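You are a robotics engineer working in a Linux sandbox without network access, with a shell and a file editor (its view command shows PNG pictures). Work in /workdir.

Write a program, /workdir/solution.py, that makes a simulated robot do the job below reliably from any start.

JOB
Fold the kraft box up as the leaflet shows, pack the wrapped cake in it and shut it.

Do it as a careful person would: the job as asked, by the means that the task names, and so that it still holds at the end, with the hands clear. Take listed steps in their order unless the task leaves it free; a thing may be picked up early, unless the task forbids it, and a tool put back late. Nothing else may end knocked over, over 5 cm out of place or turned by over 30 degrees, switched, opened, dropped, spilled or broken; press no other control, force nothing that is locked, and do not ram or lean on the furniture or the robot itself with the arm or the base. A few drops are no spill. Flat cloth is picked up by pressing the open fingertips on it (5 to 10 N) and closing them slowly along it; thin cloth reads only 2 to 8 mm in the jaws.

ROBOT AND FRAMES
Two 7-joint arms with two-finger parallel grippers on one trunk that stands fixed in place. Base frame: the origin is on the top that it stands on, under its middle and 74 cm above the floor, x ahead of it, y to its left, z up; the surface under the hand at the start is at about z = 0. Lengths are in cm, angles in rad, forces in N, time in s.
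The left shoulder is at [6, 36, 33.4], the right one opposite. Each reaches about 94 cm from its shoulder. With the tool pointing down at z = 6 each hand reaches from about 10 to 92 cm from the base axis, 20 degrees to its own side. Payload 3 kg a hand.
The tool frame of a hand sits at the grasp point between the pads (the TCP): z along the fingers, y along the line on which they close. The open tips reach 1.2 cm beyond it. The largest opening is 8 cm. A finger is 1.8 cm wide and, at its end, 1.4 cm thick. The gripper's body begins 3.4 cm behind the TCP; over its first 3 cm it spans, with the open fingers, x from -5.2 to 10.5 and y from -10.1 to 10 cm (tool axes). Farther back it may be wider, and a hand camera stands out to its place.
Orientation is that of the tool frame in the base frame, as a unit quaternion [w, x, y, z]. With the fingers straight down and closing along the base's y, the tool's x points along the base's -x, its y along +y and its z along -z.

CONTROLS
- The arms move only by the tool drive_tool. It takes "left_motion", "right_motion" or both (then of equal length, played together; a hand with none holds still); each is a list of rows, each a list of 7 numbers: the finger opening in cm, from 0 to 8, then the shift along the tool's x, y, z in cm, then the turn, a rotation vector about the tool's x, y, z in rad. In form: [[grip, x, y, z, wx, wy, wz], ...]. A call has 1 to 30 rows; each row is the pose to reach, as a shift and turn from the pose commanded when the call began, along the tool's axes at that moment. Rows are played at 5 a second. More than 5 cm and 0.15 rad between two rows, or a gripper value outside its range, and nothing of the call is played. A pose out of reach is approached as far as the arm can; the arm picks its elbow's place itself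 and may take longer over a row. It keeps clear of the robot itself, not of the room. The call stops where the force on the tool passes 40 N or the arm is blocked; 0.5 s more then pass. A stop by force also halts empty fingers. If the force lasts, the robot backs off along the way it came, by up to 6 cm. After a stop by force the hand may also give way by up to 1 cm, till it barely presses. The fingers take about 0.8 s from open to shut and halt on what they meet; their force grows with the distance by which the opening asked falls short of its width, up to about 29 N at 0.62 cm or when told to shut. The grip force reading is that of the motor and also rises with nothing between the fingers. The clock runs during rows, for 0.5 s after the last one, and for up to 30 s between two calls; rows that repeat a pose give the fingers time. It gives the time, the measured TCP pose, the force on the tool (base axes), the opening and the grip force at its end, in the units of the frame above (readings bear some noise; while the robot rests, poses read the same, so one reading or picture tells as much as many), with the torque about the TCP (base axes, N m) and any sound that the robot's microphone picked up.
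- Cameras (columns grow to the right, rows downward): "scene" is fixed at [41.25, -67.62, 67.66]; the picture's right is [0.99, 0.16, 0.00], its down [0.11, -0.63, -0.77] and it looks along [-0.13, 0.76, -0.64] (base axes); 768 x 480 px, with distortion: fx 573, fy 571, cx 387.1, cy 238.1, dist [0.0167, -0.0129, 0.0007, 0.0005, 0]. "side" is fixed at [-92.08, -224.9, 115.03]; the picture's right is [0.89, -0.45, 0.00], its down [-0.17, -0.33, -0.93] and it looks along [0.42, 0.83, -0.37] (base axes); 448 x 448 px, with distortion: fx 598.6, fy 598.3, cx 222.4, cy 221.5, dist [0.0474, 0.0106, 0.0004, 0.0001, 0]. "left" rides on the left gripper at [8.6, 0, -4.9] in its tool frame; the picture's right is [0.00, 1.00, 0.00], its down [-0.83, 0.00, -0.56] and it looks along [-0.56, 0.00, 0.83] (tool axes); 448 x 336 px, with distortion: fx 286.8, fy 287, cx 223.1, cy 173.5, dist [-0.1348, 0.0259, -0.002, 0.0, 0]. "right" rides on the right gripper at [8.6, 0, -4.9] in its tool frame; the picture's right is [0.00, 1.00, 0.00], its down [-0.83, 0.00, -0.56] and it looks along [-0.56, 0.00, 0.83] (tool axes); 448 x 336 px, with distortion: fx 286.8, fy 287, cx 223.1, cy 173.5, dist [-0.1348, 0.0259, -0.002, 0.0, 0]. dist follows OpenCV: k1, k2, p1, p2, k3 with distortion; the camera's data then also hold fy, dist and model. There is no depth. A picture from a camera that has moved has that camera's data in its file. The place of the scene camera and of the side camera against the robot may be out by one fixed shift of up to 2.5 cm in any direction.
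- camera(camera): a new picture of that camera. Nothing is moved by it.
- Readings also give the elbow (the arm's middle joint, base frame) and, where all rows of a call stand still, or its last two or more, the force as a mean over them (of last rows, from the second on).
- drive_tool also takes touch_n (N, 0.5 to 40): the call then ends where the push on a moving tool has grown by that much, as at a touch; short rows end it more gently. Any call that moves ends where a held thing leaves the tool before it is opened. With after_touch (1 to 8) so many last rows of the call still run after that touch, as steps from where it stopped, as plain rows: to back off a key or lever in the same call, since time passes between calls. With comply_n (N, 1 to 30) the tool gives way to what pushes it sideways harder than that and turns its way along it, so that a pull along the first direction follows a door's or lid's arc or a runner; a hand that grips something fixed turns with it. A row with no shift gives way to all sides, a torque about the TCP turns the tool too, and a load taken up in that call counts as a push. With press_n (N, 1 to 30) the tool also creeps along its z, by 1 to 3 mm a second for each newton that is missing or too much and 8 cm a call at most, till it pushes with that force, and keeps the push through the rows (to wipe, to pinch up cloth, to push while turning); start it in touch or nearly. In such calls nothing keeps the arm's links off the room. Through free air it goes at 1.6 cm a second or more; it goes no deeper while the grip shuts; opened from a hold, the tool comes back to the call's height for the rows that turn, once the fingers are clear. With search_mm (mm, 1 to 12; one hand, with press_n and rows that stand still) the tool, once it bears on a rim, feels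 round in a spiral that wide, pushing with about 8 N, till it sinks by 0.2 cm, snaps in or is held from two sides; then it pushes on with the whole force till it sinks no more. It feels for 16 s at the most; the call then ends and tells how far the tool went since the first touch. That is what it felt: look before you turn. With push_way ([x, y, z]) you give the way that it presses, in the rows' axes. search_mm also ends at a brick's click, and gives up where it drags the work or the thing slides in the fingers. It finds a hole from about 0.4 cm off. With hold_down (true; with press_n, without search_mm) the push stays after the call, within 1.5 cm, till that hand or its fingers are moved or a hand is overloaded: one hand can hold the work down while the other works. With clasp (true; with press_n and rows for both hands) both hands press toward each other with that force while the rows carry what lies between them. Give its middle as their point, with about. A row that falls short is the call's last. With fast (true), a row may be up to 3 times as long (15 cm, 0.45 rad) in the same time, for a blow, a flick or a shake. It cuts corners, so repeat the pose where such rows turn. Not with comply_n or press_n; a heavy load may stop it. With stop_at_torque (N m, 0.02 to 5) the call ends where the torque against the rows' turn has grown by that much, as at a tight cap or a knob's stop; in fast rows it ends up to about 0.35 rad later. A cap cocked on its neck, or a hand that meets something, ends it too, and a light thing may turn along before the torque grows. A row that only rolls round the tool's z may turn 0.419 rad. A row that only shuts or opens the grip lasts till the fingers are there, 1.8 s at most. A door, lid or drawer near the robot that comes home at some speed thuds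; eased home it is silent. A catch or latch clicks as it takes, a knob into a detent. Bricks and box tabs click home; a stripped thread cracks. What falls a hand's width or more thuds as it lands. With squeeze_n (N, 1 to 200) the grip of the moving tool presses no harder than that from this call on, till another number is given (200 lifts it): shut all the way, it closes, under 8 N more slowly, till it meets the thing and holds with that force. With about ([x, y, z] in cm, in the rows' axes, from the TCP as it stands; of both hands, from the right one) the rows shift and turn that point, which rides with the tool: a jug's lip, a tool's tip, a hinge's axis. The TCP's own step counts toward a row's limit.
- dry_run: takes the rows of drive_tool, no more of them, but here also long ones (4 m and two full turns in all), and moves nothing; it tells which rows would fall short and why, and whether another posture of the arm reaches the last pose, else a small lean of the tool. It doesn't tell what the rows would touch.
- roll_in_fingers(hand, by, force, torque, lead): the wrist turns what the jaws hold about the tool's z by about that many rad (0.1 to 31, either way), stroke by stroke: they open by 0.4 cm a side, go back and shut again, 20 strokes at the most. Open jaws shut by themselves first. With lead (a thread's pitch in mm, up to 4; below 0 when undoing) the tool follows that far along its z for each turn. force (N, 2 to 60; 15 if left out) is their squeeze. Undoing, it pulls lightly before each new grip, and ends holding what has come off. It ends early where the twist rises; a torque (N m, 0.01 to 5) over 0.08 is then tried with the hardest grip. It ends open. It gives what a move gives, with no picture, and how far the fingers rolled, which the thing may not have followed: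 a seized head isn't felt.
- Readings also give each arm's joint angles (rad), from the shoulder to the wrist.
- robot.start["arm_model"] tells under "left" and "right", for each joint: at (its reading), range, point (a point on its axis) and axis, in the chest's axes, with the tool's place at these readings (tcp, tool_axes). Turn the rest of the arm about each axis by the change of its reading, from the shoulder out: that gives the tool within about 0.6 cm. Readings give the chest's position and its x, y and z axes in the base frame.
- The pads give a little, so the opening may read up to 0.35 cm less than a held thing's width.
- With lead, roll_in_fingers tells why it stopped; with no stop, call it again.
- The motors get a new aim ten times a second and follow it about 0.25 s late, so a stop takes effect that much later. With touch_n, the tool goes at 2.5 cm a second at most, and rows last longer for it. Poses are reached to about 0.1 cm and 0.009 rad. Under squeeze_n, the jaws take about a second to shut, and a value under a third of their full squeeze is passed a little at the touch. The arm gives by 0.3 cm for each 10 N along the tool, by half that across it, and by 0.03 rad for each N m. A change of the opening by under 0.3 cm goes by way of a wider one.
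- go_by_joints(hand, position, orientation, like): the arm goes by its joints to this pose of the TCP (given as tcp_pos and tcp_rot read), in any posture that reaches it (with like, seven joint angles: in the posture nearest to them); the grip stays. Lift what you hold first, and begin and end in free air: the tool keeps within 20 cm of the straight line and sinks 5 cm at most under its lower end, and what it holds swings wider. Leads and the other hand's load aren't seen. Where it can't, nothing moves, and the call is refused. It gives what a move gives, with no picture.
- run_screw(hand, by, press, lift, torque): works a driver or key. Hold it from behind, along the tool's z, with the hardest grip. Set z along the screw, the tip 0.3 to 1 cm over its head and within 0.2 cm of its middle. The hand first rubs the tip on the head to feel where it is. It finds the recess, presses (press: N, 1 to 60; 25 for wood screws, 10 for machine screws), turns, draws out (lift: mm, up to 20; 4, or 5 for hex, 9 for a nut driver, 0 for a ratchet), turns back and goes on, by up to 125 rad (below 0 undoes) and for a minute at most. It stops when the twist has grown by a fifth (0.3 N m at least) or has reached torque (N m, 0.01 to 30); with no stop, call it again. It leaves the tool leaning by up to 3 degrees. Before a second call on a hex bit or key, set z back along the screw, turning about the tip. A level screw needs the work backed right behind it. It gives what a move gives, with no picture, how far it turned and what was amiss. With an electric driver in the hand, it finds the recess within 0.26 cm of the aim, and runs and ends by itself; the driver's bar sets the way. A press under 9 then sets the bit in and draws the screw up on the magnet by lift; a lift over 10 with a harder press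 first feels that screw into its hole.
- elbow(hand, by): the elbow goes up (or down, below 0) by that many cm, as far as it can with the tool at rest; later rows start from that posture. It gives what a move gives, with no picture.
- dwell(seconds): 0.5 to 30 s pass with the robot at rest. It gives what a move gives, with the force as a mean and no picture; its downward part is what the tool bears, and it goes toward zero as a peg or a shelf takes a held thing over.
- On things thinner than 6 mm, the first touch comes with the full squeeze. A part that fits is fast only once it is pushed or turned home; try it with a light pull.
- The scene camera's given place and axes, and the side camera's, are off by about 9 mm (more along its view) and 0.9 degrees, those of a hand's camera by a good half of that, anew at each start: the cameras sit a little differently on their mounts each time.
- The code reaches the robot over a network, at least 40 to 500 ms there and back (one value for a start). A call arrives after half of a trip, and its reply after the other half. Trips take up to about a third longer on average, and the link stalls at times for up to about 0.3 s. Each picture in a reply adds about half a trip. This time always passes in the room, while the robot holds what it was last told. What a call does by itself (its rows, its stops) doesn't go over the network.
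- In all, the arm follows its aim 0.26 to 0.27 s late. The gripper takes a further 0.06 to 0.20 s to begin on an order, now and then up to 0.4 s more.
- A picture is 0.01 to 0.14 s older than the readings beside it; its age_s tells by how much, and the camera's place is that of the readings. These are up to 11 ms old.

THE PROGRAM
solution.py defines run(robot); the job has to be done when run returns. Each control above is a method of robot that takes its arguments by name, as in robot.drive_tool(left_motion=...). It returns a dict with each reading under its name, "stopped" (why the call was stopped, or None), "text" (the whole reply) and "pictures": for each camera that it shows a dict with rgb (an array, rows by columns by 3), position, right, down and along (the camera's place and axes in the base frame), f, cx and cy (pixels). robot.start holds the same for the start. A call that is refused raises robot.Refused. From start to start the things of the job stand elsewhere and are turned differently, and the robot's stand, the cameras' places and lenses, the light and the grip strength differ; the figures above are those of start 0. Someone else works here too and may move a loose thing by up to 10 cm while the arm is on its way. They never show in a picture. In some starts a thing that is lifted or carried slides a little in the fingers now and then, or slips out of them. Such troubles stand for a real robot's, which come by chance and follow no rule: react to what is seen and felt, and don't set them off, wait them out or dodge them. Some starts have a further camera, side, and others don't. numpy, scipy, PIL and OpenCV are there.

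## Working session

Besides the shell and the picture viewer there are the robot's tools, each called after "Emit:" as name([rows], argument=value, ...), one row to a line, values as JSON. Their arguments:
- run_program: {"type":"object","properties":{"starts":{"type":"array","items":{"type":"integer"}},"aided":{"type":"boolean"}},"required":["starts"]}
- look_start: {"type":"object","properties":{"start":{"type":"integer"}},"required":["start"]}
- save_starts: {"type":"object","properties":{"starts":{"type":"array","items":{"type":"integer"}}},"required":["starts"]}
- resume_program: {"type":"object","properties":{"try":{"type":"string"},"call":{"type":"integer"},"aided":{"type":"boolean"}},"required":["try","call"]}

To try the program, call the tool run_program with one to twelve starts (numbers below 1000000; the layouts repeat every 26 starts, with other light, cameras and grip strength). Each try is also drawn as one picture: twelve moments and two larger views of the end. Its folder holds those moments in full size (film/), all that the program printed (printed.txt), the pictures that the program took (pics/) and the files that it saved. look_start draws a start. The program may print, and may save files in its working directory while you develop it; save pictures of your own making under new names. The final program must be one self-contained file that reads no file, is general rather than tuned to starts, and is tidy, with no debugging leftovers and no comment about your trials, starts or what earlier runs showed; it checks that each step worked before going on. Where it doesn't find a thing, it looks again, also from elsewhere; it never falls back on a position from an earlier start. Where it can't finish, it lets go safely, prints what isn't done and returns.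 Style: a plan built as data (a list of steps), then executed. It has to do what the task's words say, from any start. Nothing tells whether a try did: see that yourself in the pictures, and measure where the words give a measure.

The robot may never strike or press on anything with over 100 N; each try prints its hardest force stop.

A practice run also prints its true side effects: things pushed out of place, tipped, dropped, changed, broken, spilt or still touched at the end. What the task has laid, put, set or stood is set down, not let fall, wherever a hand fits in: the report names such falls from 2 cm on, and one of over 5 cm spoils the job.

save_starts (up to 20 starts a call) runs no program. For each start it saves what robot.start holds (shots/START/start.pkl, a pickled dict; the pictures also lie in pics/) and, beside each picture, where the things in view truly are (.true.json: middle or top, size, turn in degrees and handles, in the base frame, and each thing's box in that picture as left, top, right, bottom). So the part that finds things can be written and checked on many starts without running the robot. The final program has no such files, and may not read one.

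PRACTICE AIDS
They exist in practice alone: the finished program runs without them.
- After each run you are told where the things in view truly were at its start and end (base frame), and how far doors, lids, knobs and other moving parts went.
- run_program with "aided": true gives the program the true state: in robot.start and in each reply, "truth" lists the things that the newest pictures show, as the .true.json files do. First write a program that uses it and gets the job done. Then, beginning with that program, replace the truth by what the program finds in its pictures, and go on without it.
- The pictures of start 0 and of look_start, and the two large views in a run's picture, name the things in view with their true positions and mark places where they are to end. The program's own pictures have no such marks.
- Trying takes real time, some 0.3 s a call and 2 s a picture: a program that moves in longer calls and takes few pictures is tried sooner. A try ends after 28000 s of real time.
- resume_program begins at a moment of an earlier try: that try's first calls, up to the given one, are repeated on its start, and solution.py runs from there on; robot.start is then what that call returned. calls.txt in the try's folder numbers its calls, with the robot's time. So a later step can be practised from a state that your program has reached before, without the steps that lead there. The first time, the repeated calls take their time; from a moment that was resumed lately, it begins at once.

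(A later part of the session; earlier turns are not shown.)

```bash
cd /workdir; cat src/c_ops.py
```

```text
# ---------------------------------------------------------------- the folds, as data
# A fold is a list of moves in the box frame. A move is (kind, paths, options); paths gives each of the
# roles 'work' and 'hold' its waypoints (position, axes, opening).

TIP, FINGER_X, FINGER_Y = 1.23, 0.9, 1.45
BOTH = 1, -1
PINCHES = {'front': [(0, 0, 1), (0, 0, -1), (1, 30, 1), (-1, 30, 1)],
           'tuck': [(0, 0, 1), (0, 0, -1), (1, 25, 1), (-1, 25, 1), (1, 25, -1), (-1, 25, -1)]}
PRESSES = [(u, v, yaw) for u, v in ((0, 0), (0, 19), (0, -9.5)) for yaw in (0, 90, 180, 270)]


def move(kind, options=None, **paths):
    return kind, {role: p if isinstance(p, list) else [p] for role, p in paths.items()}, options or {}


def pause(seconds):
    return move('wait', dict(seconds=seconds))


def fold(moves, states, after, grasp=None, ground=()):
    """states: the crease angles that the card passes through; ground: points that need the table under them."""
    return dict(moves=moves, states=states, after=after, grasp=grasp,
                ground=np.array([(u, v, 0) for u, v in [*rect(-6, 6, -4, 4), *ground]], float))


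def rest(angle):
    """The angle that a crease springs back to."""
    return round(0.62 * (angle - 10))


def shifted(way, by, opening=None):
    return way[0] + by, way[1], way[2] if opening is None else opening


def backed(way, by, opening=None):
    return shifted(way, -by * way[1][:, 2], opening)


def on_panel(angles, name, point, z, x, opening=0):
    """A waypoint that is fixed to a panel; point, z and x are given as the blank lies flat."""
    R, t = hinged(angles)[name]
    return R @ point + t, R @ tool(z, x), opening


def chain(back, pitch, heading):
    """Crease angles from the slopes of the back wall, the lid and the tuck flap."""
    return {'back': back, 'lid': pitch - back, 'tuck': heading - pitch}


def while_held(state, flap):
    if flap == 'front':
        return {'front': 90}
    if state.get('back', 0) < 30:
        return chain(0, 0, 68)
    return chain(85 if any(state.get(('outer', s), 0) > 80 for s in BOTH) else 90, 3, 68)


def pinch_way(angles, flap, end, lean, flip):
    """The jaws on a raised flap: at its middle, or toward one end and leaning away over it."""
    _, crease, way, _ = PANELS[flap]
    depth, off = (5.8 if end else 5.1, 5.5) if flap == 'front' else (5.1 if end else 4.7, 4.3)
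    along = (end or 1) * EU
    return on_panel(angles, flap, crease + depth * way + end * off * EU, -sin(lean) * along - cos(lean) * way, flip * along)


def press_way(u, v, yaw):
    """An edge of the shut fingers on the flat card."""
    R = tool(-UP, vec(cos(yaw), sin(yaw), 0)) @ turn(rad(15) * EU)
    return vec(u, v, CARD) - R @ vec(0, FINGER_Y, TIP), R, 0


def grasp_way(state, grasp):
    return press_way(*grasp) if grasp in PRESSES else pinch_way(while_held(state, grasp[0]), *grasp)


def pinch_path(state, grasp):
    """The waypoints from a free flap to the flap as it is held; the first has the jaws at a slant that they can take."""
    flap, held = grasp[0], while_held(state, grasp[0])
    free = {name: state.get(name, 0) for name in held}
    slope = sum(free.values())
    near = {**free, flap: free[flap] + np.clip(slope, 62, 105) - slope}
    path = [pinch_way({n: near[n] + k * (held[n] - near[n]) for n in held}, *grasp) for k in np.linspace(0, 1, 5)]
    return [(pinch_way(free, *grasp)[0], *path[0][1:]), *path]


def hand_gap(way, points):
    """Gap between the body of a hand and raised points of the card."""
    centres, points = way[0] + HAND[2:, :3] @ way[1].T, points[points[:, 2] > 1]
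    return (cKDTree(points).query(centres)[0] - HAND[2:, 3]).min()


def rolled(way, side, angle, pivot):
    """A waypoint that rides on the box as its one side is lifted about a line pivot cm toward the other."""
    R, at = turn(-side * rad(angle) * EV), -side * pivot * EU
    return at + R @ (way[0] - at), R @ way[1], way[2]


def nose_on(angles, name, along, flip):
    """Gives the waypoints that put the side of the shut fingers behind a flap, r cm from its crease."""
    parent, crease, way, _ = PANELS[name]
    Rp, tp = hinged(angles)[parent]

    def nose(angle, r, lean=22, lift=0.0):
        R = tool(-sin(lean) * way - cos(lean) * UP, flip * way)
        corner = (r * cos(angle) + 0.1 * sin(angle)) * way + (r * sin(angle) - 0.1 * cos(angle) + lift) * UP
        return Rp @ (crease + along + corner - R @ vec(-flip * FINGER_X, 0, TIP)) + tp, Rp @ R, 0

    return nose


def jaws_at(way, flip, point, across, lean, opening):
    """Jaws that close along way and lean out along it; point lies on the line of their tips, across cm beyond its middle."""
    z, y = -sin(lean) * way - cos(lean) * UP, cos(lean) * way - sin(lean) * UP
    return point - TIP * z - across * y, tool(z, flip * np.cross(way, UP)), opening


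def astride(way, flip, near, far):
    """Jaws that have one fingertip on each of two points."""
    lean = np.degrees(np.arctan2(near[2] - far[2], (far - near) @ way))
    return jaws_at(way, flip, (near + far) / 2, 0, lean, norm(far - near))


def leave(nose, angle):
    return move('go', work=[nose(a, 4.5) for a in np.linspace(angle - 20, angle / 2 - 15, 4)] + [nose(angle / 2 - 5, 11, 10)])


def lift_flap(state, name, along, flip, hold_turn, hold_flip, hold_lean):
    """Hold the blank down; catch the edge of a flap with the side of the fingers and push the flap upright."""
    _, crease, way, _ = PANELS[name]
    edge, goal = (WALL, 105) if name == 'front' else (TUCK, 112)
    if state.get(name, 0) > 35:
        return None
    nose, away = nose_on({}, name, along * EU, flip), yawed(rad(hold_turn)) @ -way
    R = tool(-sin(hold_lean) * away - cos(hold_lean) * UP, hold_flip * away)
    stay = crease + along * EU - 11.2 * way + CARD * UP - R @ vec(hold_flip * FINGER_X, 0, TIP), R, 3
    catch = [move('enter', work=nose(0, edge + 1.5, lift=10))] if state.get(name, 0) > 10 else [
        move('enter', work=nose(0, edge + 0.6, 0, 7)),
        move('settle', work=[nose(0, edge + 0.5, 0, 0.6), nose(0, edge + 0.4, 0, 0.06)]),
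        move('go', dict(step=0.3), work=nose(0, edge - 0.5, 0, 0.06)),
        move('go', work=[nose(a, edge - 0.5, 0, 0.06) for a in np.linspace(7, 42, 6)]),
        move('go', work=nose(0, edge + 1.5, 10, 5))]
    over = [nose(a, np.interp(a, [9, 50, 100], [edge - 0.6, edge - 2, 3.8])) for a in np.linspace(9, goal, goal // 7)]
    moves = [move('enter', hold=shifted(stay, 7 * UP)), move('press', hold=stay), *catch,
             move('go', work=[nose(9, edge + 1.2), *over]), pause(4), leave(nose, goal), move('go', hold=shifted(stay, 8 * UP))]
    states = [{**state, name: a} for a in (0, 45, 90, goal)]
    if hand_gap(stay, card_points(*states[1:])) > 0.8:
        return fold(moves, states[:3], {name: rest(goal)}, ground=[(crease + k * way)[:2] for k in (3, -12)])


def raise_walls(state, pinch, along, flip):
    """Fold the front wall flat and hold the base by it; push the lid up to it by the tuck flap, so the back wall folds."""
    grasp, nose = ('tuck', *pinch), nose_on({}, 'front', along * EU, flip)

    def tuck(back, pitch, heading):
        return pinch_way(chain(back, pitch, heading), *grasp)

    def taut(angle):
        return shifted(tuck(angle, angle, 56 + 0.6 * angle), vec(0, 0.7, 0.5 * sin(angle)))

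    over = [(b, max(b - 136, -12), 62) for b in (60, 75, 90, 105, 120, 130, 138)]
    moves = [
        move('enter', work=nose(30, WALL + 0.8, 3, 7)),
        move('go', work=[nose(30, WALL + 0.8, 3), *(nose(a, 5, max(3, (a - 84) / 3)) for a in np.linspace(60, 150, 10))]),
        move('bear', dict(force=13), work=[]),
        move('go', dict(step=2.5), hold=[taut(a) for a in (3, 3, 3, 10, 20, 30, 40, 50, 60, 70)]),
        pause(4),
        move('go', dict(step=4.9), hold=[*map(taut, (60, 50, 40, 30, 20, 12)), tuck(27, 1, 58)]),
        move('go', dict(step=1), hold=tuck(45, -12, 60)),
        move('go', dict(step=1.5), hold=[tuck(*k) for k in over]),
        pause(5),
        move('go', hold=[tuck(b, 3, 68) for b in (120, 105, 90)]),
        move('lift', work=[]),
        move('go', work=[nose(a, 4.5, (a - 80) / 3) for a in (145, 120, 95, 80)] + [nose(85, 11, 0)])]
    after = {'front': 95, **chain(66, -11, 49), **{('front ear', s): -35 for s in BOTH}}
    states = [state, {**state, 'front': 90, **chain(70, 70, 98)}, {**state, **after}]
    if state.get('back', 0) < 30:
        return fold(moves, states, after, grasp, ground=[(0, 6)])


def turn_ear(state, pinch, wall, s, flip):
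    """Take an ear between the fingers from above and turn it well past square."""
    name, w = (wall + ' ear', s), 1 if wall == 'back' else -1
    now = state.get(name, 0)

    def fork(angle, opening=0, lift=0):
        point = vec(s * (EAR_U + 4.2), w * (HALF_V + 5.4 + lift), 0)
        return on_panel({wall: 89, name: angle}, name, point, -w * EV, flip * s * EU, opening)

    moves = [
        move('enter', work=fork(now, 5, 8)),
        move('go', work=fork(now, 5)),
        move('pinch', dict(force=10), work=fork(now)),
        move('carry', work=[fork(a) for a in np.linspace(now, 140, 10)[1:]]),
        pause(5),
        move('go', work=[fork(a) for a in (125, 110, 95, 82)] + [fork(82, 2.5)] * 3 + [fork(82, 2.5, 6)])]
    if now < 65 and state.get(('outer', s), 0) < 80:
        return fold(moves, [{**state, **while_held(state, 'tuck')}], {name: 81}, ('tuck', *pinch))


def roll_side(state, pinch, s, flip):
    """Tip the box to get under a side's three panels, curl them over the ears and squeeze the inner wall home."""
    def at(u, z):
        return vec(s * u, 0, z)

    def inner(outer, heading, r):
        mid = (outer + heading) / 2
        return at(HALF_U + WALL * cos(outer) + TOP * cos(mid) + r * cos(heading) + 0.1 * sin(heading),
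                  0.1 + WALL * sin(outer) + TOP * sin(mid) + r * sin(heading) - 0.1 * cos(heading))

    def vee(outer, heading, r, height):
        return astride(s * EU, flip, inner(outer, heading, r), at(HALF_U + height * cos(outer) + 0.1, 0.1 + height * sin(outer)))

    jaws = partial(jaws_at, s * EU, flip)
    grasp = ('tuck', *pinch)
    stay = pinch_way(chain(90, 22, 75), *grasp)
    lifts = [(8, jaws(at(21, 3.5), 4, 30, 8)), (4, jaws(at(20.6, 5), 4, 30, 8)), (0, jaws(inner(24, 42, 5.2), 4, 28, 8))]
    curl = [jaws(inner(o, h, 5), g / 2, 25, g) for o, h, g in ((36, 62, 8), (48, 84, 7), (60, 108, 6), (72, 132, 5), (82, 155, 4))]
    again = [jaws(inner(o, h, 5), -3.5 - FINGER_Y, 40, 7) for o, h in ((45, 85), (58, 110), (68, 132))]
    squeeze = [vee(*k) for k in ((76, 152, 4.5, 5.7), (85, 180, 4.3, 5), (89, 210, 4.3, 4), (90, 240, 4.3, 3.3), (90, 258, 4.3, 3.1))]
    home = jaws(at(HALF_U - TOP / 2, 3.2), 0, 0, 0.5)
    moves = [
        move('go', hold=[stay, rolled(stay, s, 10, 11)]),
        move('enter', work=jaws(at(26.5, 9), 4, 30, 8)),
        move('settle', work=jaws(at(24.5, 4.5), 4, 30, 8)),
        move('go', dict(step=1.5), work=[jaws(at(23, 1.6), 4, 30, 8), jaws(at(21.1, 1.6), 4, 30, 8)]),
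        move('go', dict(step=1.5), work=[w for _, w in lifts], hold=[rolled(stay, s, a, 11) for a, _ in lifts]),
        *[move('go', dict(step=1.5), work=w) for w in curl],
        pause(2),
        move('go', work=[curl[-2], curl[-3], jaws(at(17, 11), 3.5, 25, 7), jaws(at(19, 16), 3.5, 30, 7),
                         jaws(at(20, 15), -5, 35, 7), jaws(at(19, 10), -5, 40, 7)]),
        *[move('go', dict(step=1.5), work=w) for w in again],
        *[move('go', dict(step=1), work=w) for w in squeeze],
        move('click', work=home),
        move('go', work=[shifted(home, 0, 3), shifted(home, 0, 3), shifted(home, 9 * UP, 3)]),
        move('go', hold=grasp_way(state, grasp))]
    held = {**state, **while_held(state, 'tuck')}
    shut = {'back': 85, 'lid': -85, 'front': 85, **{(name, s): 90 for name in ('outer', 'top', 'inner', 'front ear', 'back ear')}}
    if state.get(('outer', s), 0) < 80:
        return fold(moves, [held, {**held, ('outer', s): 10}, {**held, ('outer', s): 40, ('top', s): 15}], shut, grasp)


def fold_wing(state, pinch, s, flip):
    """Hold the lid out level by the tuck flap, and push a wing so far over that it springs back to square."""
    held, name = {**state, **while_held(state, 'tuck')}, ('wing', s)
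    nose = nose_on(held, name, 17.3 * EV, flip)
    over = [nose(a, 4.2, np.interp(a, [30, 90, 160], [45, 25, 19])) for a in np.linspace(-20, 160, 16)]
    under = [nose(a, r, 45) for a, r in ((-25, WING + 2.5), (-35, WING + 0.7), (-38, 5.3))]
    moves = [move('enter', work=nose(0, WING + 2.5, 45, 4)), move('go', dict(step=2), work=under + over),
             pause(4), leave(nose, 160)]
    if state.get(name, 0) < 85:
        return fold(moves, [held, {**held, name: 90}], {name: 93}, ('tuck', *pinch))


def cake_grip(along, flip, lean=0, askew=0):
    """The jaws across the cake, in the cake's frame."""
    return vec(0, along, CAKE_GRIP), yawed(rad(askew)) @ tool(-UP, flip * EV) @ turn(rad(lean) * EV), 8


def lower_cake(state, flip):
    """Set the cake down in the middle of the box."""
    grip = vec(0, 0.1, CARD + CAKE_GRIP), tool(-UP, flip * EU), 0
    moves = [move('enter', work=shifted(grip, 11 * UP)), move('go', work=shifted(grip, 1.2 * UP)),
             move('touch', dict(force=4), work=shifted(grip, -0.6 * UP)), move('open', work=shifted(grip, 0, 6.6)),
             move('go', work=shifted(grip, 11 * UP, 6.6))]
    if 'cake' not in state:
        return fold(moves, [state], {'cake': 1})


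def shut_lid(state, flip):
    """Swing the lid up by its tuck flap; then ride it down between the jaws, which bend the flap in behind the front wall."""
    def out(angle):
        return vec(0, cos(angle), sin(angle))

    def on_lid(pitch, from_end):
        return vec(0, HALF_V, 0.1) + WALL * out(85) + (LID - from_end) * out(pitch) + 0.1 * out(pitch - 90)

    def on_tuck(pitch, bend, r, off=0.0):
        return on_lid(pitch, 0) - 0.1 * out(pitch - 90) + r * out(pitch + bend) + (0.1 + off) * out(pitch + bend - 90)

    def shove(pitch, bend, r, lean):
        off = FINGER_Y / 2 * abs(sin(pitch + bend + lean))
        return jaws_at(EV, flip, on_tuck(pitch, bend, r, off), -4 - FINGER_Y / 2, lean, 8)

    def ride(pitch, bend, from_end, r):
        return astride(EV, flip, on_tuck(pitch, bend, r), on_lid(pitch, from_end))

    def push(pitch, from_end, lean):
        return jaws_at(EV, flip, on_lid(pitch, from_end), 4, lean, 8)

    def slowly(*ways):
        return [move('go', dict(step=0.7), work=list(ways))]

    swing = [shove(p, 57 + p / 10, np.interp(p, [0, 70, 106], [3.8, 4.3, 5.6]), max(25, 40 - p / 3)) for p in range(2, 107, 13)]
    behind = shifted(swing[0], 2.5 * EV)
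    moves = [
        move('enter', work=backed(behind, 7)),
        move('go', work=behind),
        *slowly(*swing),
        *slowly(*(ride(*k) for k in ((114, 70, 3.4, 5.2), (120, 82, 4.2, 5.3), (125, 96, 4.6, 5.3), (129, 109, 4.8, 5.3)))),
        pause(3),
        *slowly(*(ride(pitch, 109, 4.8, 5.3) for pitch in (135, 141, 146))),
        *slowly(ride(153, 107, 5.5, 4.1)),
        *slowly(*(push(*k) for k in ((158, 6, -6), (165, 5.5, 0), (172, 4, 0)))),
        move('touch', dict(force=6), work=push(184, 3, 0)),
        pause(8),
        move('go', work=shifted(push(180, 3, 0), 9 * UP))]
    after = {'lid': 95, 'tuck': 85}
    if state['lid'] < 85:
        return fold(moves, [state, {**state, 'lid': 5}, {**state, **after}], after)


def above_table(job):
    ways = [way for _, paths, _ in job['moves'] for path in paths.values() for way in path]
    return min((p[2] + HAND[2:, :3] @ R[2] - HAND[2:, 3]).min() for p, R, _ in ways) > 0


def variants(build, state, *choices):
    return [dict(job, choice=c) for c in product(*choices) if (job := build(state, *c)) and above_table(job)]
```

```bash
cd /workdir; cat src/d_plan.py
```

```text
# ---------------------------------------------------------------- where and how to work

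AMPLE = 2.2
SHELF_DEPTH, SHELF_HEIGHT = 24, 74


def park_way(hand):
    return vec(32, 48 * SIDE[hand], 36), tool(-UP, -EU), 8


def grasps_in(state):
    """The ways to hold the box: by an upright flap, else by pressing on it."""
    return [(flap, *way) for flap, ways in PINCHES.items() if state.get(flap, 0) > 35 for way in ways] or PRESSES


def key_frames(moves, first):
    """The pairs of hand poses that a fold passes through, the most different first; a parked hand is left out."""
    now, frames = dict(first), []
    for _, paths, _ in moves:
        for ways in zip(*paths.values()):
            now.update(zip(paths, ways))
            frames.append(dict(now))
    marks = np.array([[np.r_[f[r][0], 12 * f[r][1].ravel()] if r in f else np.full(12, 99.0) for r in ('work', 'hold')]
                      for f in frames])
    chosen, far = [], norm(marks - marks[0], axis=-1).max(-1) % 200 + 1e3
    while far.max() > 2.5:
        chosen.append(far.argmax())
        far = np.minimum(far, norm(marks - marks[chosen[-1]], axis=-1).max(-1))
    return [frames[i] for i in chosen]


class Room:
    """What stands about on the table, and how much room that leaves to the card and the arms (cm)."""

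    def __init__(self, low=(-44, -66), high=(58, 66), edges=None, things=()):
        """low, high: the walls; edges: the table's along x, once it has been seen; things: name -> (place, size)."""
        self.low, self.high, self.edges, self.things = vec(*low), vec(*high), edges, dict(things)
        self.parked = {h: posture(h, *park_way(h)[:2])[2] for h in SIDE}

    def without_cake(self):
        return Room(self.low, self.high, self.edges, {k: v for k, v in self.things.items() if k != 'cake'})

    def things_gap(self, P):
        """Distance of points to the walls, a shelf along them and the things; an unseen table may bear tall things anywhere."""
        x, y = (np.minimum(P[..., i] - self.low[i], self.high[i] - P[..., i]) for i in (0, 1))
        d = np.minimum(np.minimum(x, y), np.maximum(x - SHELF_DEPTH, SHELF_HEIGHT - P[..., 2]))
        for name, (place, size) in self.things.items():
            d = np.minimum(d, block_gap(P, place, size, sloped=name == 'leaflet'))
        return d if self.edges else np.minimum(d, P[..., 2] - LEAFLET[2])

    def on_table(self, places, points):
        x = placed(places, points)[..., 0]
        return np.minimum(x.min(-1) - self.edges[0], self.edges[1] - x.max(-1))

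    def card_room(self, places, points):
        room = np.empty(len(places))
        for i in range(0, len(places), 2000):
            P = placed(places[i:i + 2000], points)
            room[i:i + 2000] = np.minimum(self.things_gap(P).min(-1), body_gap(P[:, points[:, 2] > 0.5]).min(-1, initial=99) + 0.5)
        return 0.6 + 0.8 * room

    def arm_room(self, hand, p, R):
        q, spare, S = posture(hand, p, R)
        gap = (np.minimum(body_gap(S, SIDE[hand]), self.things_gap(S)) - RADII)[..., :-2].min(-1)
        return np.minimum(spare, gap), S, q

    def frame_room(self, places, ways):
        """Room for hands whose waypoints are given in the box frame; a hand without one is parked."""
        room, spheres = np.full(len(places), np.inf), dict(self.parked)
        for hand, (p, R, _) in ways.items():
            mine, spheres[hand], _ = self.arm_room(hand, *posed(places, p, R))
            room = np.minimum(room, mine)
        live = room > -1
        left, right = (S[live] if S.ndim == 3 else S for S in spheres.values())
        room[live] = np.minimum(room[live], arm_gap(left, right, RADII + SWAY))
        return room

    def fold_room(self, places, room, job, worker, least, state):
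        """Room for a fold at each place; room is what the card alone has there."""
        hands = {'work': worker, 'hold': OTHER[worker]}
        room = np.minimum(room, self.on_table(places, job['ground']))
        for frame in key_frames(job['moves'], {'hold': grasp_way(state, job['grasp'])} if job['grasp'] else {}):
            live = np.flatnonzero(room > least)
            if len(live):
                ways = {hands[role]: way for role, way in frame.items()}
                room[live] = np.minimum(room[live], self.frame_room(places[live], ways))
        return room


def shortfall(room):
    return np.maximum(AMPLE - room, 0) ** 2


class Routes:
    """The cheapest ways to slide the card from its place to any other, with changes of grasp."""

    def __init__(self, room, place, state, held):
        self.room, self.place, self.state, self.flat = room, place, state, grasps_in(state) == PRESSES
        self.points = card_points(state)
        self.grasps = list(product(SIDE, grasps_in(state)))
        self.least = min(0.3, self.card_room(place[None])[0] - 0.7)
        steps = np.arange(-4, 41, 2.0) + place[0] % 2, np.arange(-31, 31, 2.0) + (place[1] + 1) % 2
        grid = np.stack(np.meshgrid(*steps, place[2] + rad(np.arange(0, 10 if self.flat else 360, 10)), indexing='ij'), -1)
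        self.places = grid.reshape(-1, 3)
        self.start = np.argmin(norm(self.places - place, axis=1))
        self.places[self.start] = place
        n, card = len(self.places), self.card_room(self.places)
        live = np.flatnonzero(card > self.least)
        index = np.arange(n).reshape(grid.shape[:3])
        a = np.r_[index[1:].ravel(), index[:, 1:].ravel(), index.ravel()]
        b = np.r_[index[:-1].ravel(), index[:, :-1].ravel(), np.roll(index, 1, 2).ravel()]
        rows, columns, costs = [], [], []
        for k, grasp in enumerate(self.grasps, 1):
            arm = np.full(n, -np.inf)
            arm[live] = self.grasp_room(self.places[live], grasp)
            good, cost = arm > 0.3, 0.2 + 0.1 * shortfall(np.maximum(np.minimum(arm, card), -5))
            link, takes = good[a] & good[b] & (grasp[1][0] == 'front' or 'cake' not in state), np.flatnonzero(good)
            takes = takes[self.entry_room(self.places[takes], grasp) > 0]
            rows += [k * n + a[link], takes]
            columns += [k * n + b[link], k * n + takes]
            costs += [(cost[a] + cost[b])[link] / 2, 3 + 5 * cost[takes]]
        graph = sparse.csr_matrix((np.concatenate(costs), (np.concatenate(rows), np.concatenate(columns))),
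                                  shape=(n * (len(self.grasps) + 1),) * 2)
        first = self.start + (n * (1 + self.grasps.index(held)) if held in self.grasps else 0)
        cost, self.before = dijkstra(graph, False, first, return_predecessors=True)
        self.cost = cost.reshape(-1, n)

    def card_room(self, places):
        ground = np.pad(rect(-3, 3, -3, 9 if self.flat else 3), ((0, 0), (0, 1)))
        return np.minimum(self.room.card_room(places, self.points), self.room.on_table(places, ground))

    def grasp_room(self, places, grasp):
        way = grasp_way(self.state, grasp[1])
        room = self.room.frame_room(places, {grasp[0]: way})
        return np.minimum(room, self.room.on_table(places, way[0][None]) - 4) if self.flat else room

    def entry_room(self, places, grasp):
        first = press_way(*grasp[1]) if self.flat else pinch_path(self.state, grasp[1])[0]
        return np.minimum(*(self.room.arm_room(grasp[0], *posed(places, *way[:2]))[0] for way in (first, backed(first, 7))))

    def layer(self, grasp):
        return 1 + self.grasps.index(grasp) if grasp else 0

    def legs(self, goal, grasp):
        """The way to a place as a list of (grasp, places), with needless corners cut."""
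        n, nodes = len(self.places), [self.layer(grasp) * len(self.places) + goal]
        while self.before[nodes[-1]] >= 0:
            nodes.append(self.before[nodes[-1]])
        return [(self.grasps[k - 1], self.straightened(self.grasps[k - 1], self.places[[i % n for i in run]]))
                for k, run in groupby(nodes[::-1], lambda i: i // n) if k]

    def straightened(self, grasp, places):
        def room(P):
            return np.minimum(self.card_room(P), self.grasp_room(P, grasp))

        places[:, 2] = np.unwrap(places[:, 2])
        had, path, i = np.minimum(room(places), AMPLE), [places[:1]], 0
        while i < len(places) - 1:
            for j in range(len(places) - 1, i, -1):
                line = np.linspace(places[i], places[j], 2 + int(norm((places[j] - places[i]) * [1, 1, 16]) / 1.5))[1:]
                if j == i + 1 or room(line).min() > had[i:j + 1].min() - 0.2:
                    break
            path.append(line)
            i = j
        return np.concatenate(path)


def choose(routes, jobs, reluctance=1, workers=SIDE):
    """The variant of a fold, the working hand and the place that leave most room for least sliding about."""
    best, room, cards = (np.inf,), routes.room, {}
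    for job, worker in product(jobs, workers):
        grasp = (OTHER[worker], job['grasp']) if job['grasp'] else None
        travel = reluctance * routes.cost[routes.layer(grasp)]
        live = np.flatnonzero(travel < best[0])
        key = repr(job['states'])
        if key not in cards:
            cards[key] = room.card_room(routes.places, card_points(*job['states']))
        spare = room.fold_room(routes.places[live], cards[key][live], job, worker, -0.5, routes.state)
        cost = np.where(spare > -0.5, travel[live] + 6 * shortfall(spare), np.inf)
        if len(live) and cost.min() < best[0]:
            i = cost.argmin()
            best = cost[i], job, worker, grasp, live[i], spare[i]
    if len(best) == 1:
        raise Failed('there is no place with room for it')
    _, job, worker, grasp, goal, spare = best
    return job, worker, routes.legs(goal, grasp), spare


def cake_room(room, card, hand, places, grip):
    """Room for a hand that has a grip on the cake, at each of the cake's places."""
    way = cake_grip(*grip)
    spare = np.minimum(*(room.frame_room(places, {hand: w}) for w in (way, backed(way, 5))))
    body = way[0] + HAND[2:, :3] @ way[1].T
    near = (card.query(placed(places, body))[0] - HAND[2:, 3]).min(-1)
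    return np.minimum(spare, np.minimum(near, (body[:, 2] - HAND[2:, 3]).min() + 0.5))


def best_grip(room, card, place, hands, slanted):
    """The grip that picks the cake up with most room; a slanted one will do only to shift it."""
    grips = product((0, 2, -2, 3.5, -3.5), BOTH, range(-36, 37, 9), (0, 20, -20)) if slanted else product([0], BOTH, [0], [0])
    options = []
    for hand, grip in product(hands, list(grips)):
        spare = cake_room(room, card, hand, place[None], grip)[0]
        options.append((6 * shortfall(spare) + grip[0] ** 2 / 3 + abs(grip[2]) / 20 + abs(grip[3]) / 8, spare, hand, grip))
    return min(options)[1:]


def resting_place(room, card, place, first, grip, second):
    """A free place where one hand can set the cake down from a slanted grip and a hand can take it upright."""
    steps = np.arange(-24, 25, 2.0), np.arange(-30, 31, 2.0), rad(np.arange(-90, 91, 15))
    shifts = np.stack(np.meshgrid(*steps), -1).reshape(-1, 3)
    rim = np.pad(around(rect(-4.2, 4.2, -6.3, 6.3), 3), ((0, 0), (0, 1)), constant_values=1)
    places = place + shifts
    P = placed(places, rim)
    free = np.minimum.reduce([room.things_gap(P), body_gap(P), card.query(P)[0] - 1.5]).min(-1)
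    free = np.minimum(free, room.on_table(places, rim))
    places, shifts, free = places[free > 1], shifts[free > 1], free[free > 1]
    upright = np.maximum(*(cake_room(room, card, second, places, (0, flip)) for flip in BOTH))
    spare = np.minimum.reduce([free, upright - 1, cake_room(room, card, first, places, grip)])
    if spare.max(initial=-1) < 0:
        raise Failed('there is no free place to take a new grip on the cake')
    return places[np.argmin(6 * shortfall(spare) + 0.1 * norm(shifts * [1, 1, 8], axis=1))]
```

```bash
cd /workdir; cat src/e_rig.py src/f_see.py
```

```text
# ---------------------------------------------------------------- driving the robot

class Rig:
    """The robot's controls, with absolute waypoints in the base frame."""

    def __init__(self, robot):
        self.robot, self.last, self.clicks = robot, robot.start, 0
        self.aim = {hand: self.measured(hand) for hand in SIDE}

    def call(self, control, **arguments):
        reply = getattr(self.robot, control)(**arguments)
        if 'left_tcp_pos' in reply:
            self.last = reply
        self.clicks += str(reply.get('heard', '')).count('click')
        DEBUG.reply(reply)
        return reply

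    def reading(self, hand, name):
        return np.array(self.last[f'{hand}_{name}'], float)

    def measured(self, hand):
        R = Rotation.from_quat(np.roll(self.reading(hand, 'tcp_rot'), -1)).as_matrix()
        return self.reading(hand, 'tcp_pos'), R, float(np.clip(self.reading(hand, 'gripper_width'), 0, 8))

    def spheres(self, hand):
        return forward(hand, self.reading(hand, 'joint angles')[None])[2][0]

    def resync(self, hand):
        """Count further moves from where the hand really is."""
        self.aim[hand] = *self.measured(hand)[:2], self.aim[hand][2]

    def play(self, paths, step=4.0, **options):
        """Move hands through waypoints; tells whether they came to the end."""
        rows, at = {hand: [] for hand in paths}, {hand: self.aim[hand] for hand in paths}
        for ways in zip(*paths.values()):
            to = dict(zip(paths, ways))
            turns = {h: rotvec(at[h][1].T @ to[h][1]) for h in paths}
            n = max(1, *(int(np.ceil(max(norm(to[h][0] - at[h][0]) / step, norm(turns[h]) / 0.14) - 1e-6)) for h in paths))
            for h in paths:
                (p, R, g), (q, _, G) = at[h], to[h]
                rows[h] += [(p + (q - p) * k, R @ turn(turns[h] * k), g + (G - g) * k) for k in np.arange(1, n + 1) / n]
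            at = to
        done = 0
        while done < len(rows[h]):
            motions, part = {}, {hand: rows[hand][done:done + 30] for hand in paths}
            for hand in paths:
                p0, R0, _ = self.aim[hand]
                motions[hand + '_motion'] = [np.r_[np.clip(g, 0, 8), R0.T @ (p - p0), rotvec(R0.T @ R)].tolist()
                                             for p, R, g in part[hand]]
            reply = self.call('drive_tool', **motions, **options)
            self.aim.update({hand: part[hand][-1] for hand in paths})
            DEBUG.motion(self, motions, options)
            miss = max(norm(self.measured(hand)[0] - self.aim[hand][0]) for hand in paths)
            if not reply['stopped'] and ('out of reach' not in reply['text'] or miss < 0.3):
                done += 30
                continue
            for hand in paths:
                self.resync(hand)
            slipped = re.search(r'row (\d+).*left the tool', reply['stopped'] or '')
            if not slipped:
                return False
            rest = {hand: rows[hand][done + int(slipped[1]) - 1:] for hand in paths}
            return self.play(rest, step, **options)
        return True

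    def go(self, paths, **options):
        if not self.play(paths, **options):
            raise Failed('a hand was stopped on its way')

    def settle(self, hand, way):
        """Reach a waypoint in free air as exactly as the readings allow."""
        for _ in range(3):
            self.resync(hand)
            self.go({hand: [way, way]})
            miss = abs(self.measured(hand)[0] - way[0])
            if miss.max() < 0.05 and miss[2] < 0.025:
                break
        self.resync(hand)

    def jump(self, hand, q):
        """Go to a posture by the joints; if that is refused, lead the tool along the same way."""
        now = self.reading(hand, 'joint angles')
        p, R, _ = forward(hand, np.linspace(now, q, 3 + int(norm(q - now) / 0.2))[1:])
        try:
            reply = self.call('go_by_joints', hand=hand, position=p[-1].tolist(), like=q.tolist(),
                              orientation=np.roll(Rotation.from_matrix(R[-1]).as_quat(), 1).tolist())
        except self.robot.Refused as e:
            DEBUG.log('   jump refused', str(e)[:150])
            return self.go({hand: [(*pose, self.aim[hand][2]) for pose in zip(p, R)]})
        self.resync(hand)
        if reply['stopped']:
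            raise Failed('an arm was stopped on its way')


# ---------------------------------------------------------------- where to look from

LENS_AT, LENS = vec(8.6, 0, -4.9), np.c_[vec(0, 1, 0), vec(-0.829, 0, -0.559), vec(-0.559, 0, 0.829)]
BODY = np.array(
    [(x, 0, z, 5.6) for x in (0, -7) for z in (3, 8)] + [(-0.4 * (z - 8), 0, z, 3.2) for z in range(12, 90, 4)]
    + [(x, 36 * s, z, 9.8) for s in BOTH for x in (-1, 6) for z in (3, 9)]
    + [(6, 36 * s, z, 8.5) for s in BOTH for z in (17, 25, 33)])


def hidden(eye, points, spheres):
    """Which points lie behind any of the spheres (x, y, z, radius) as seen from the eye."""
    rays, centres = points - eye, spheres[:, :3] - eye
    nearest = unit(rays) @ centres.T
    along = np.clip(nearest, 0, norm(rays, axis=-1, keepdims=True))
    return (dot(centres, centres).T - 2 * along * nearest + along ** 2 < spheres[:, 3] ** 2).any(-1)


def blockers(arms, hand):
    """The spheres of the robot that may come into the view of a hand's camera."""
    spheres = [np.c_[S, RADII][len(HAND) + 2 if name == hand else 0:] for name, S in arms.items()]
    return np.concatenate([BODY, *spheres])


def finger_spheres(p, R, opening):
    joints = np.array([(0, s * (opening / 2 + y), z) for s in BOTH for y, z in ((0.7, 0.4), (0.9, -0.7), (1.4, -1.9), (1.9, -3.2))])
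    return np.c_[p + joints @ R.T, np.full(len(joints), 1.35)]


def viewpoints(target, distances):
    """Tool poses that aim a hand's camera at a target from above."""
    for yaw, tilt, distance in product(range(0, 360, 20), (-20, 0, 17, 32), distances):
        R = yawed(rad(yaw)) @ tool(-UP, EU) @ turn(rad(tilt) * EV)
        yield target - R @ (LENS_AT + distance * LENS @ vec(0, -0.1, 1)), R


def in_sight(p, R, points, spheres):
    """Which points a hand's camera sees from a tool pose."""
    eye = p + R @ LENS_AT
    x, y, z = ((points - eye) @ R @ LENS).T
    return (abs(x) < 0.8 * z) & (y > -0.6 * z) & (y < 0.35 * z) & ~hidden(eye, points, spheres)


# ---------------------------------------------------------------- finding things in pictures

CANVAS = 500, 380
MIDDLE = (vec(*CANVAS) - 1) / 2
CARD_WARMTH = 0.19


class Camera:
    """What is learnt about a hand's camera: how it sits on its mount, and how warm the table looks to it."""

    def __init__(self):
        self.mount, self.table = np.zeros(6), 0.0


class View:
    """A picture without distortion, as warmth (red against green), which shadows hardly change; the robot is blanked out."""

    def __init__(self, camera, picture, spheres):
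        self.camera, self.f, self.eye = camera, picture['f'], vec(*picture['position'])
        self.axes = np.array([picture[name] for name in ('right', 'down', 'along')], float).T
        lens = np.array([[self.f, 0, picture['cx']], [0, picture['fy'], picture['cy']], [0, 0, 1]])
        ideal = np.array([[self.f, 0, MIDDLE[0]], [0, self.f, MIDDLE[1]], [0, 0, 1]])
        maps = cv2.initUndistortRectifyMap(lens, vec(*picture['dist']), None, ideal, CANVAS, cv2.CV_32FC1)
        rgb = cv2.GaussianBlur(np.asarray(picture['rgb'], np.float32), (0, 0), 0.7)
        logs = np.log(cv2.remap(rgb, *maps, cv2.INTER_LINEAR, borderValue=(np.nan,) * 3) + 6)
        pixels = np.stack(np.meshgrid(*(np.arange(1.5, n, 4) for n in CANVAS)), -1)
        rays = np.dstack([(pixels - MIDDLE) / self.f, np.ones(pixels.shape[:2])]) @ self.axes.T
        ground = self.eye + rays * self.eye[2] / np.maximum(-rays[..., 2:], 0.1)
        covered = hidden(self.eye, ground.reshape(-1, 3), spheres).reshape(pixels.shape[:2])
        logs[covered.repeat(4, 0).repeat(4, 1)] = np.nan
        self.warmth = logs[..., 0] - logs[..., 1]

    def shade(self, level=0.0, gain=1.0, limit=np.inf):
        """Warmth above a level, on a scale with the table at 0, card at 1, the cake near 3 and the tray near -4."""
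        return np.clip(gain * ((self.warmth - self.camera.table) / CARD_WARMTH - level), -limit, limit)

    def pixels(self, points):
        mount = self.camera.mount
        X = (points - self.eye - self.axes @ mount[:3]) @ (self.axes @ turn(mount[3:]))
        return self.f * X[..., :2] / np.maximum(X[..., 2:], 0.5) + MIDDLE

    def at(self, image, points):
        return sample(image, self.pixels(points), 0)


def sample(image, pixels, order=1):
    return ndimage.map_coordinates(image, [pixels[..., 1], pixels[..., 0]], order=order, cval=np.nan)


def filled(outlines):
    mask = np.zeros(CANVAS[::-1], np.float32)
    for outline in outlines:
        cv2.fillPoly(mask, [np.int32(np.clip(outline, -2e4, 2e4) * 8)], 1, shift=3)
    return mask


def search(views, pattern, centre, spans, steps):
    """The place near centre at which a pattern (points, weights, level, gain) scores best, and that score per sighting."""
    points, weights, level, gain = pattern
    images, steps = [view.shade(level, gain, 1) for view in views], vec(*steps)
    ticks = [np.arange(-(span // step), span // step + 1) * step for span, step in zip(spans, steps)]
    places = centre + np.stack(np.meshgrid(*ticks), -1).reshape(-1, 3)
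    for level in range(1, 6):
        P = placed(places, points)
        scores = sum(np.nan_to_num(view.at(values, P)) @ weights for view, values in zip(views, images))
        best = places[np.argsort(-scores)[:240 // level ** 2]]
        places = (best[:, None] + np.array(list(product((-1, 0, 1), repeat=3))) * steps / 2 ** level).reshape(-1, 3)
    centre = best[0]
    seen = sum(np.isfinite(view.at(values, placed(centre, points))) @ abs(weights) for view, values in zip(views, images))
    return centre, scores.max() / (seen + 0.2 * abs(weights).sum())


def edge_weights(polygons):
    """A matrix that turns the corners of polygons into points along their edges, and where each polygon's points end."""
    blocks = []
    for corners in polygons:
        own = np.eye(len(corners))
        counts = np.ceil(norm(np.roll(corners, -1, 0) - corners, axis=1) / 0.7).astype(int)
        blocks.append(np.concatenate([np.linspace(a, b, n, endpoint=False) for a, b, n in zip(own, np.roll(own, -1, 0), counts)]))
    return block_diag(*blocks), np.cumsum([len(block) for block in blocks])[:-1]


def outline_errors(view, image, pixels, ends, reach):
    """The points on a shape's outline, their outward normals, and how far out the picture's edge lies (nan: none found)."""
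    outlines = np.split(pixels, ends)
    normals = unit(np.concatenate([np.roll(o, -1, 0) - o for o in outlines])) @ [[0, 1], [-1, 0]]
    mask = filled(outlines)
    side = sample(mask, pixels - 2.5 * normals, 0) - sample(mask, pixels + 2.5 * normals, 0)
    chosen = np.flatnonzero((abs(side) > 0.5) & np.isfinite(sample(image, pixels)))
    normals = normals[chosen] * side[chosen, None]
    profile = sample(image, pixels[chosen, None] + np.arange(-reach - 3.5, reach + 4)[:, None] * normals[:, None])
    drops = profile[:, :-1] - profile[:, 1:]
    windows = np.nan_to_num(np.lib.stride_tricks.sliding_window_view(drops, 7, 1), nan=-9)
    offsets = np.arange(-reach, reach + 1)
    heights = windows @ vec(0.4, 0.8, 1, 1, 1, 0.8, 0.4)
    best = (np.minimum(heights, 0.9) * (1 - 0.5 * abs(offsets) / reach) + 0.1 * windows[..., 3]).argmax(1)
    rows = np.arange(len(chosen))
    mass = np.maximum(windows[rows, best], 0) ** 2
    errors = offsets[best] + mass @ np.arange(-3, 4) / (mass.sum(1) + 1e-9)
    return chosen, normals, np.where(heights[rows, best] > 0.3, errors, np.nan)


def fit(views, shape, guess, doubt, level=0, sign=1, reaches=(24, 16, 10, 7, 5, 4, 4)):
    """Fit the outline of the polygons shape(x) to the edges of something warm (or cold, by sign).

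    Gives x, how uncertain it is, and the share of the outline in view that lies on such an edge."""
    weights, ends = edge_weights(shape(guess))
    images = [view.shade(level, sign, 1.3) for view in views]

    def project(x):
        points = weights @ np.concatenate(shape(x))
        return [view.pixels(points) for view in views]

    x = guess
    for reach in reaches:
        nudged = [project(x + 0.01 * step) for step in np.diag(doubt)]
        slopes, errors = [], []
        for k, pixels in enumerate(project(x)):
            chosen, normals, found = outline_errors(views[k], images[k], pixels, ends, reach)
            slopes.append(np.array([((moved[k] - pixels)[chosen] * normals).sum(1) for moved in nudged]).T / 0.01)
            errors.append(found)
        slopes, errors = np.concatenate(slopes), np.concatenate(errors)
        J, e, step = slopes[np.isfinite(errors)], errors[np.isfinite(errors)], np.zeros(len(x))
        for _ in range(5):
            trust = 0.1 / (1 + ((e - J @ step) / (0.3 * reach)) ** 2) ** 2 / max(1, reach / 7) ** 2
            spread = np.linalg.inv(J.T @ (trust[:, None] * J) + np.eye(len(x)))
            step = spread @ (J.T @ (trust * e) + (guess - x) / doubt)
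        x = x + doubt * step
    shape(x)
    return x, doubt * np.sqrt(np.diag(spread)), (abs(e - J @ step) < 2.5).sum() / (len(errors) + 5)


def block(size, place):
    """The faces of a block at place (x, y, yaw, height of its underside)."""
    low, high = (np.c_[rect(-size[0] / 2, size[0] / 2, -size[1] / 2, size[1] / 2), np.full(4, place[3] + z)] for z in (0, size[2]))
    return [placed(place[:3], face) for face in (high, *(np.array([low[i - 1], low[i], high[i], high[i - 1]]) for i in range(4)))]


def pattern(inside, outside, level, gain):
    """Points that should lie above a level of warmth, and points that should not."""
    return np.array([*inside, *outside]), np.r_[np.ones(len(inside)), np.full(len(outside), -len(inside) / max(len(outside), 1))], level, gain


def ring(u, v, z):
    return np.pad(around(rect(-u, u, -v, v), 3), ((0, 0), (0, 1)), constant_values=z)


def on_leaflet(us, heights):
    return [(u, 13.9 * h - LEAFLET[1] / 2, h * LEAFLET[2]) for u in us for h in heights]


def card_pattern(angles):
    points = np.concatenate([c.mean(0) + k * (around(c, 2) - c.mean(0)) for c in folded(angles).values() for k in (0.85, 0.4)])
    return pattern(points[np.unique(np.round(points / 3.5), axis=0, return_index=True)[1]], [], 0.62, 5)


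TRAY_PATTERN = pattern(ring(5.6, 8.6, 0.9), ring(8, 11, 0), -1.5, -1)
CAKE_PATTERN = pattern([(u, v, 4.8) for u in (-1.8, 0, 1.8) for v in (-5.3, -3.3, 3.3, 5.3)],
                       [*ring(4.5, 8, 4), *((u, v, 4.8) for u in (-1.8, 0, 1.8) for v in (-1, 1))], 1.5, 1)
LEAFLET_PATTERN = pattern(
    on_leaflet((-15, -12, -1.5, 1.5, 12, 15), (0.13, 0.23, 0.42, 0.5, 0.73, 0.77)),
    on_leaflet((-20, -6.8, 6.8, 20), (0.18, 0.46, 0.8)) + on_leaflet((-13.5, 0, 13.5), (0.02, 0.32, 0.62, 0.94)), 0.45, 2)


def fit_box(views, place, angles, doubt=(1.5, 1.5, 0.07)):
    """Fit the box's place and creases; gives how much card the outline covers, how well its edges agree, and the fit."""
    names = list(PANELS)[1:]
    loose = [10 if name in angles and name[0] not in ('outer', 'top', 'inner') else 2 for name in names]

    def shape(x):
        return [placed(x[:3], corners) for corners in folded(dict(zip(names, x[3:]))).values()]

    x, spread, agreement = fit(views, shape, np.r_[place, [angles.get(name, 0) for name in names]], np.r_[doubt, loose])
    covered = sum(np.nansum(view.shade(0.62, 5, 1) * filled([view.pixels(around(c, 1)) for c in shape(x)])) for view in views)
    return dict(covered=covered, agreement=agreement, place=x[:3], spread=spread[:3], angles=dict(zip(names, x[3:])))


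def calibrate(views, cameras, place):
    """Fit the flat blank's place together with the cameras' seats on their mounts."""
    def shape(x):
        for camera, mount in zip(cameras, x[3:].reshape(-1, 6)):
            camera.mount = mount
        return [placed(x[:3], corners) for corners in folded({}).values()]

    seats = np.tile(np.repeat([0.4, 0.007], 3), len(cameras))
    x, _, agreement = fit(views, shape, np.r_[place, 0 * seats], np.r_[2, 2, 0.1, seats])
    return x[:3], agreement


def fit_block(views, size, guesses, level, sign):
    """The best fit of a block from several guesses at its place, and how well its edges agree."""
    fits = [fit(views, partial(block, size), guess, vec(1.5, 1.5, 0.15, 0.1), level, sign) for guess in guesses]
    x, _, agreement = max(fits, key=lambda found: found[2])
    return x[:3], agreement


def map_room(views, card):
    """The room as the pictures show it, or None where a thing is missing; card: points of the blank."""
    leaflet, sure = search(views, LEAFLET_PATTERN, vec(10, 0, 0), (60, 48, np.pi), (3, 3, rad(10)))
    tray, found = search(views, TRAY_PATTERN, vec(15, 0, 0), (33, 84, np.pi / 2), (2.5, 2.5, rad(18)))
    DEBUG.log('   map_room leaflet %.2f tray %.2f' % (sure, found))
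    if sure < 0.25 or found < 0.4:
        return None
    tray = fit_block(views, TRAY, [np.r_[tray, 0]], 0, -1)[0]
    xs, ys, behind = np.arange(-60, 81.0), np.arange(-110, 111.0), np.sign(leaflet[0])
    ground = np.dstack([*np.meshgrid(xs, ys, indexing='ij'), np.zeros((len(xs), len(ys)))])
    shades = np.array([view.at(view.shade(), ground) for view in views])
    plain = np.where(abs(shades - 0.2) < 0.55, shades, np.nan)
    rise = np.convolve(median(plain[:, :, 45:-45].swapaxes(0, 1)), behind * vec(-1, -1, -1, 0, 1, 1, 1), 'same')
    front = xs[np.argmax(np.where((behind * xs < -2) & (behind * xs > -45), rise, -9))]
    back = behind * (behind * placed(leaflet, ring(*LEAFLET[:2] / 2, 0))[:, 0]).max()
    strip = (xs > min(front, back) + 2) & (xs < max(front, back))
    wall = median(shades[:, strip].transpose(2, 0, 1)) < -0.25
    left, right = (min(abs(ys[wall & (s * ys > 60)]), default=110) - 2 for s in BOTH)
    things = {'leaflet': (leaflet, LEAFLET), 'tray': (tray, TRAY), 'cake': (tray, CAKE + TRAY_FLOOR * UP)}
    odd = strip[:, None] & (abs(ys) < np.where(ys > 0, left, right)) & (np.fmin.reduce(shades) > 0.6) & (cKDTree(card).query(ground)[0] > 5)
    odd &= (block_gap(ground, tray, TRAY) > 2) & (block_gap(ground, leaflet, LEAFLET) > 4)
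    odd = ndimage.binary_dilation(ndimage.binary_opening(odd, iterations=2), np.ones((5, 5)))
    for k, (rows, columns) in enumerate(ndimage.find_objects(ndimage.label(odd)[0])):
        x, y = xs[rows], ys[columns]
        things[k] = vec(x.mean(), y.mean(), 0), vec(len(x) - 2, len(y) - 2, 2.5)
    low, high = sorted([back, -85 * behind])
    return Room((low, -right), (high, left), sorted([front, back]), things)


def median(rows):
    """The median of what is known in each row; 0 where nothing is."""
    return np.array([np.median(known) if len(known := row[np.isfinite(row)]) else 0 for row in rows])
```

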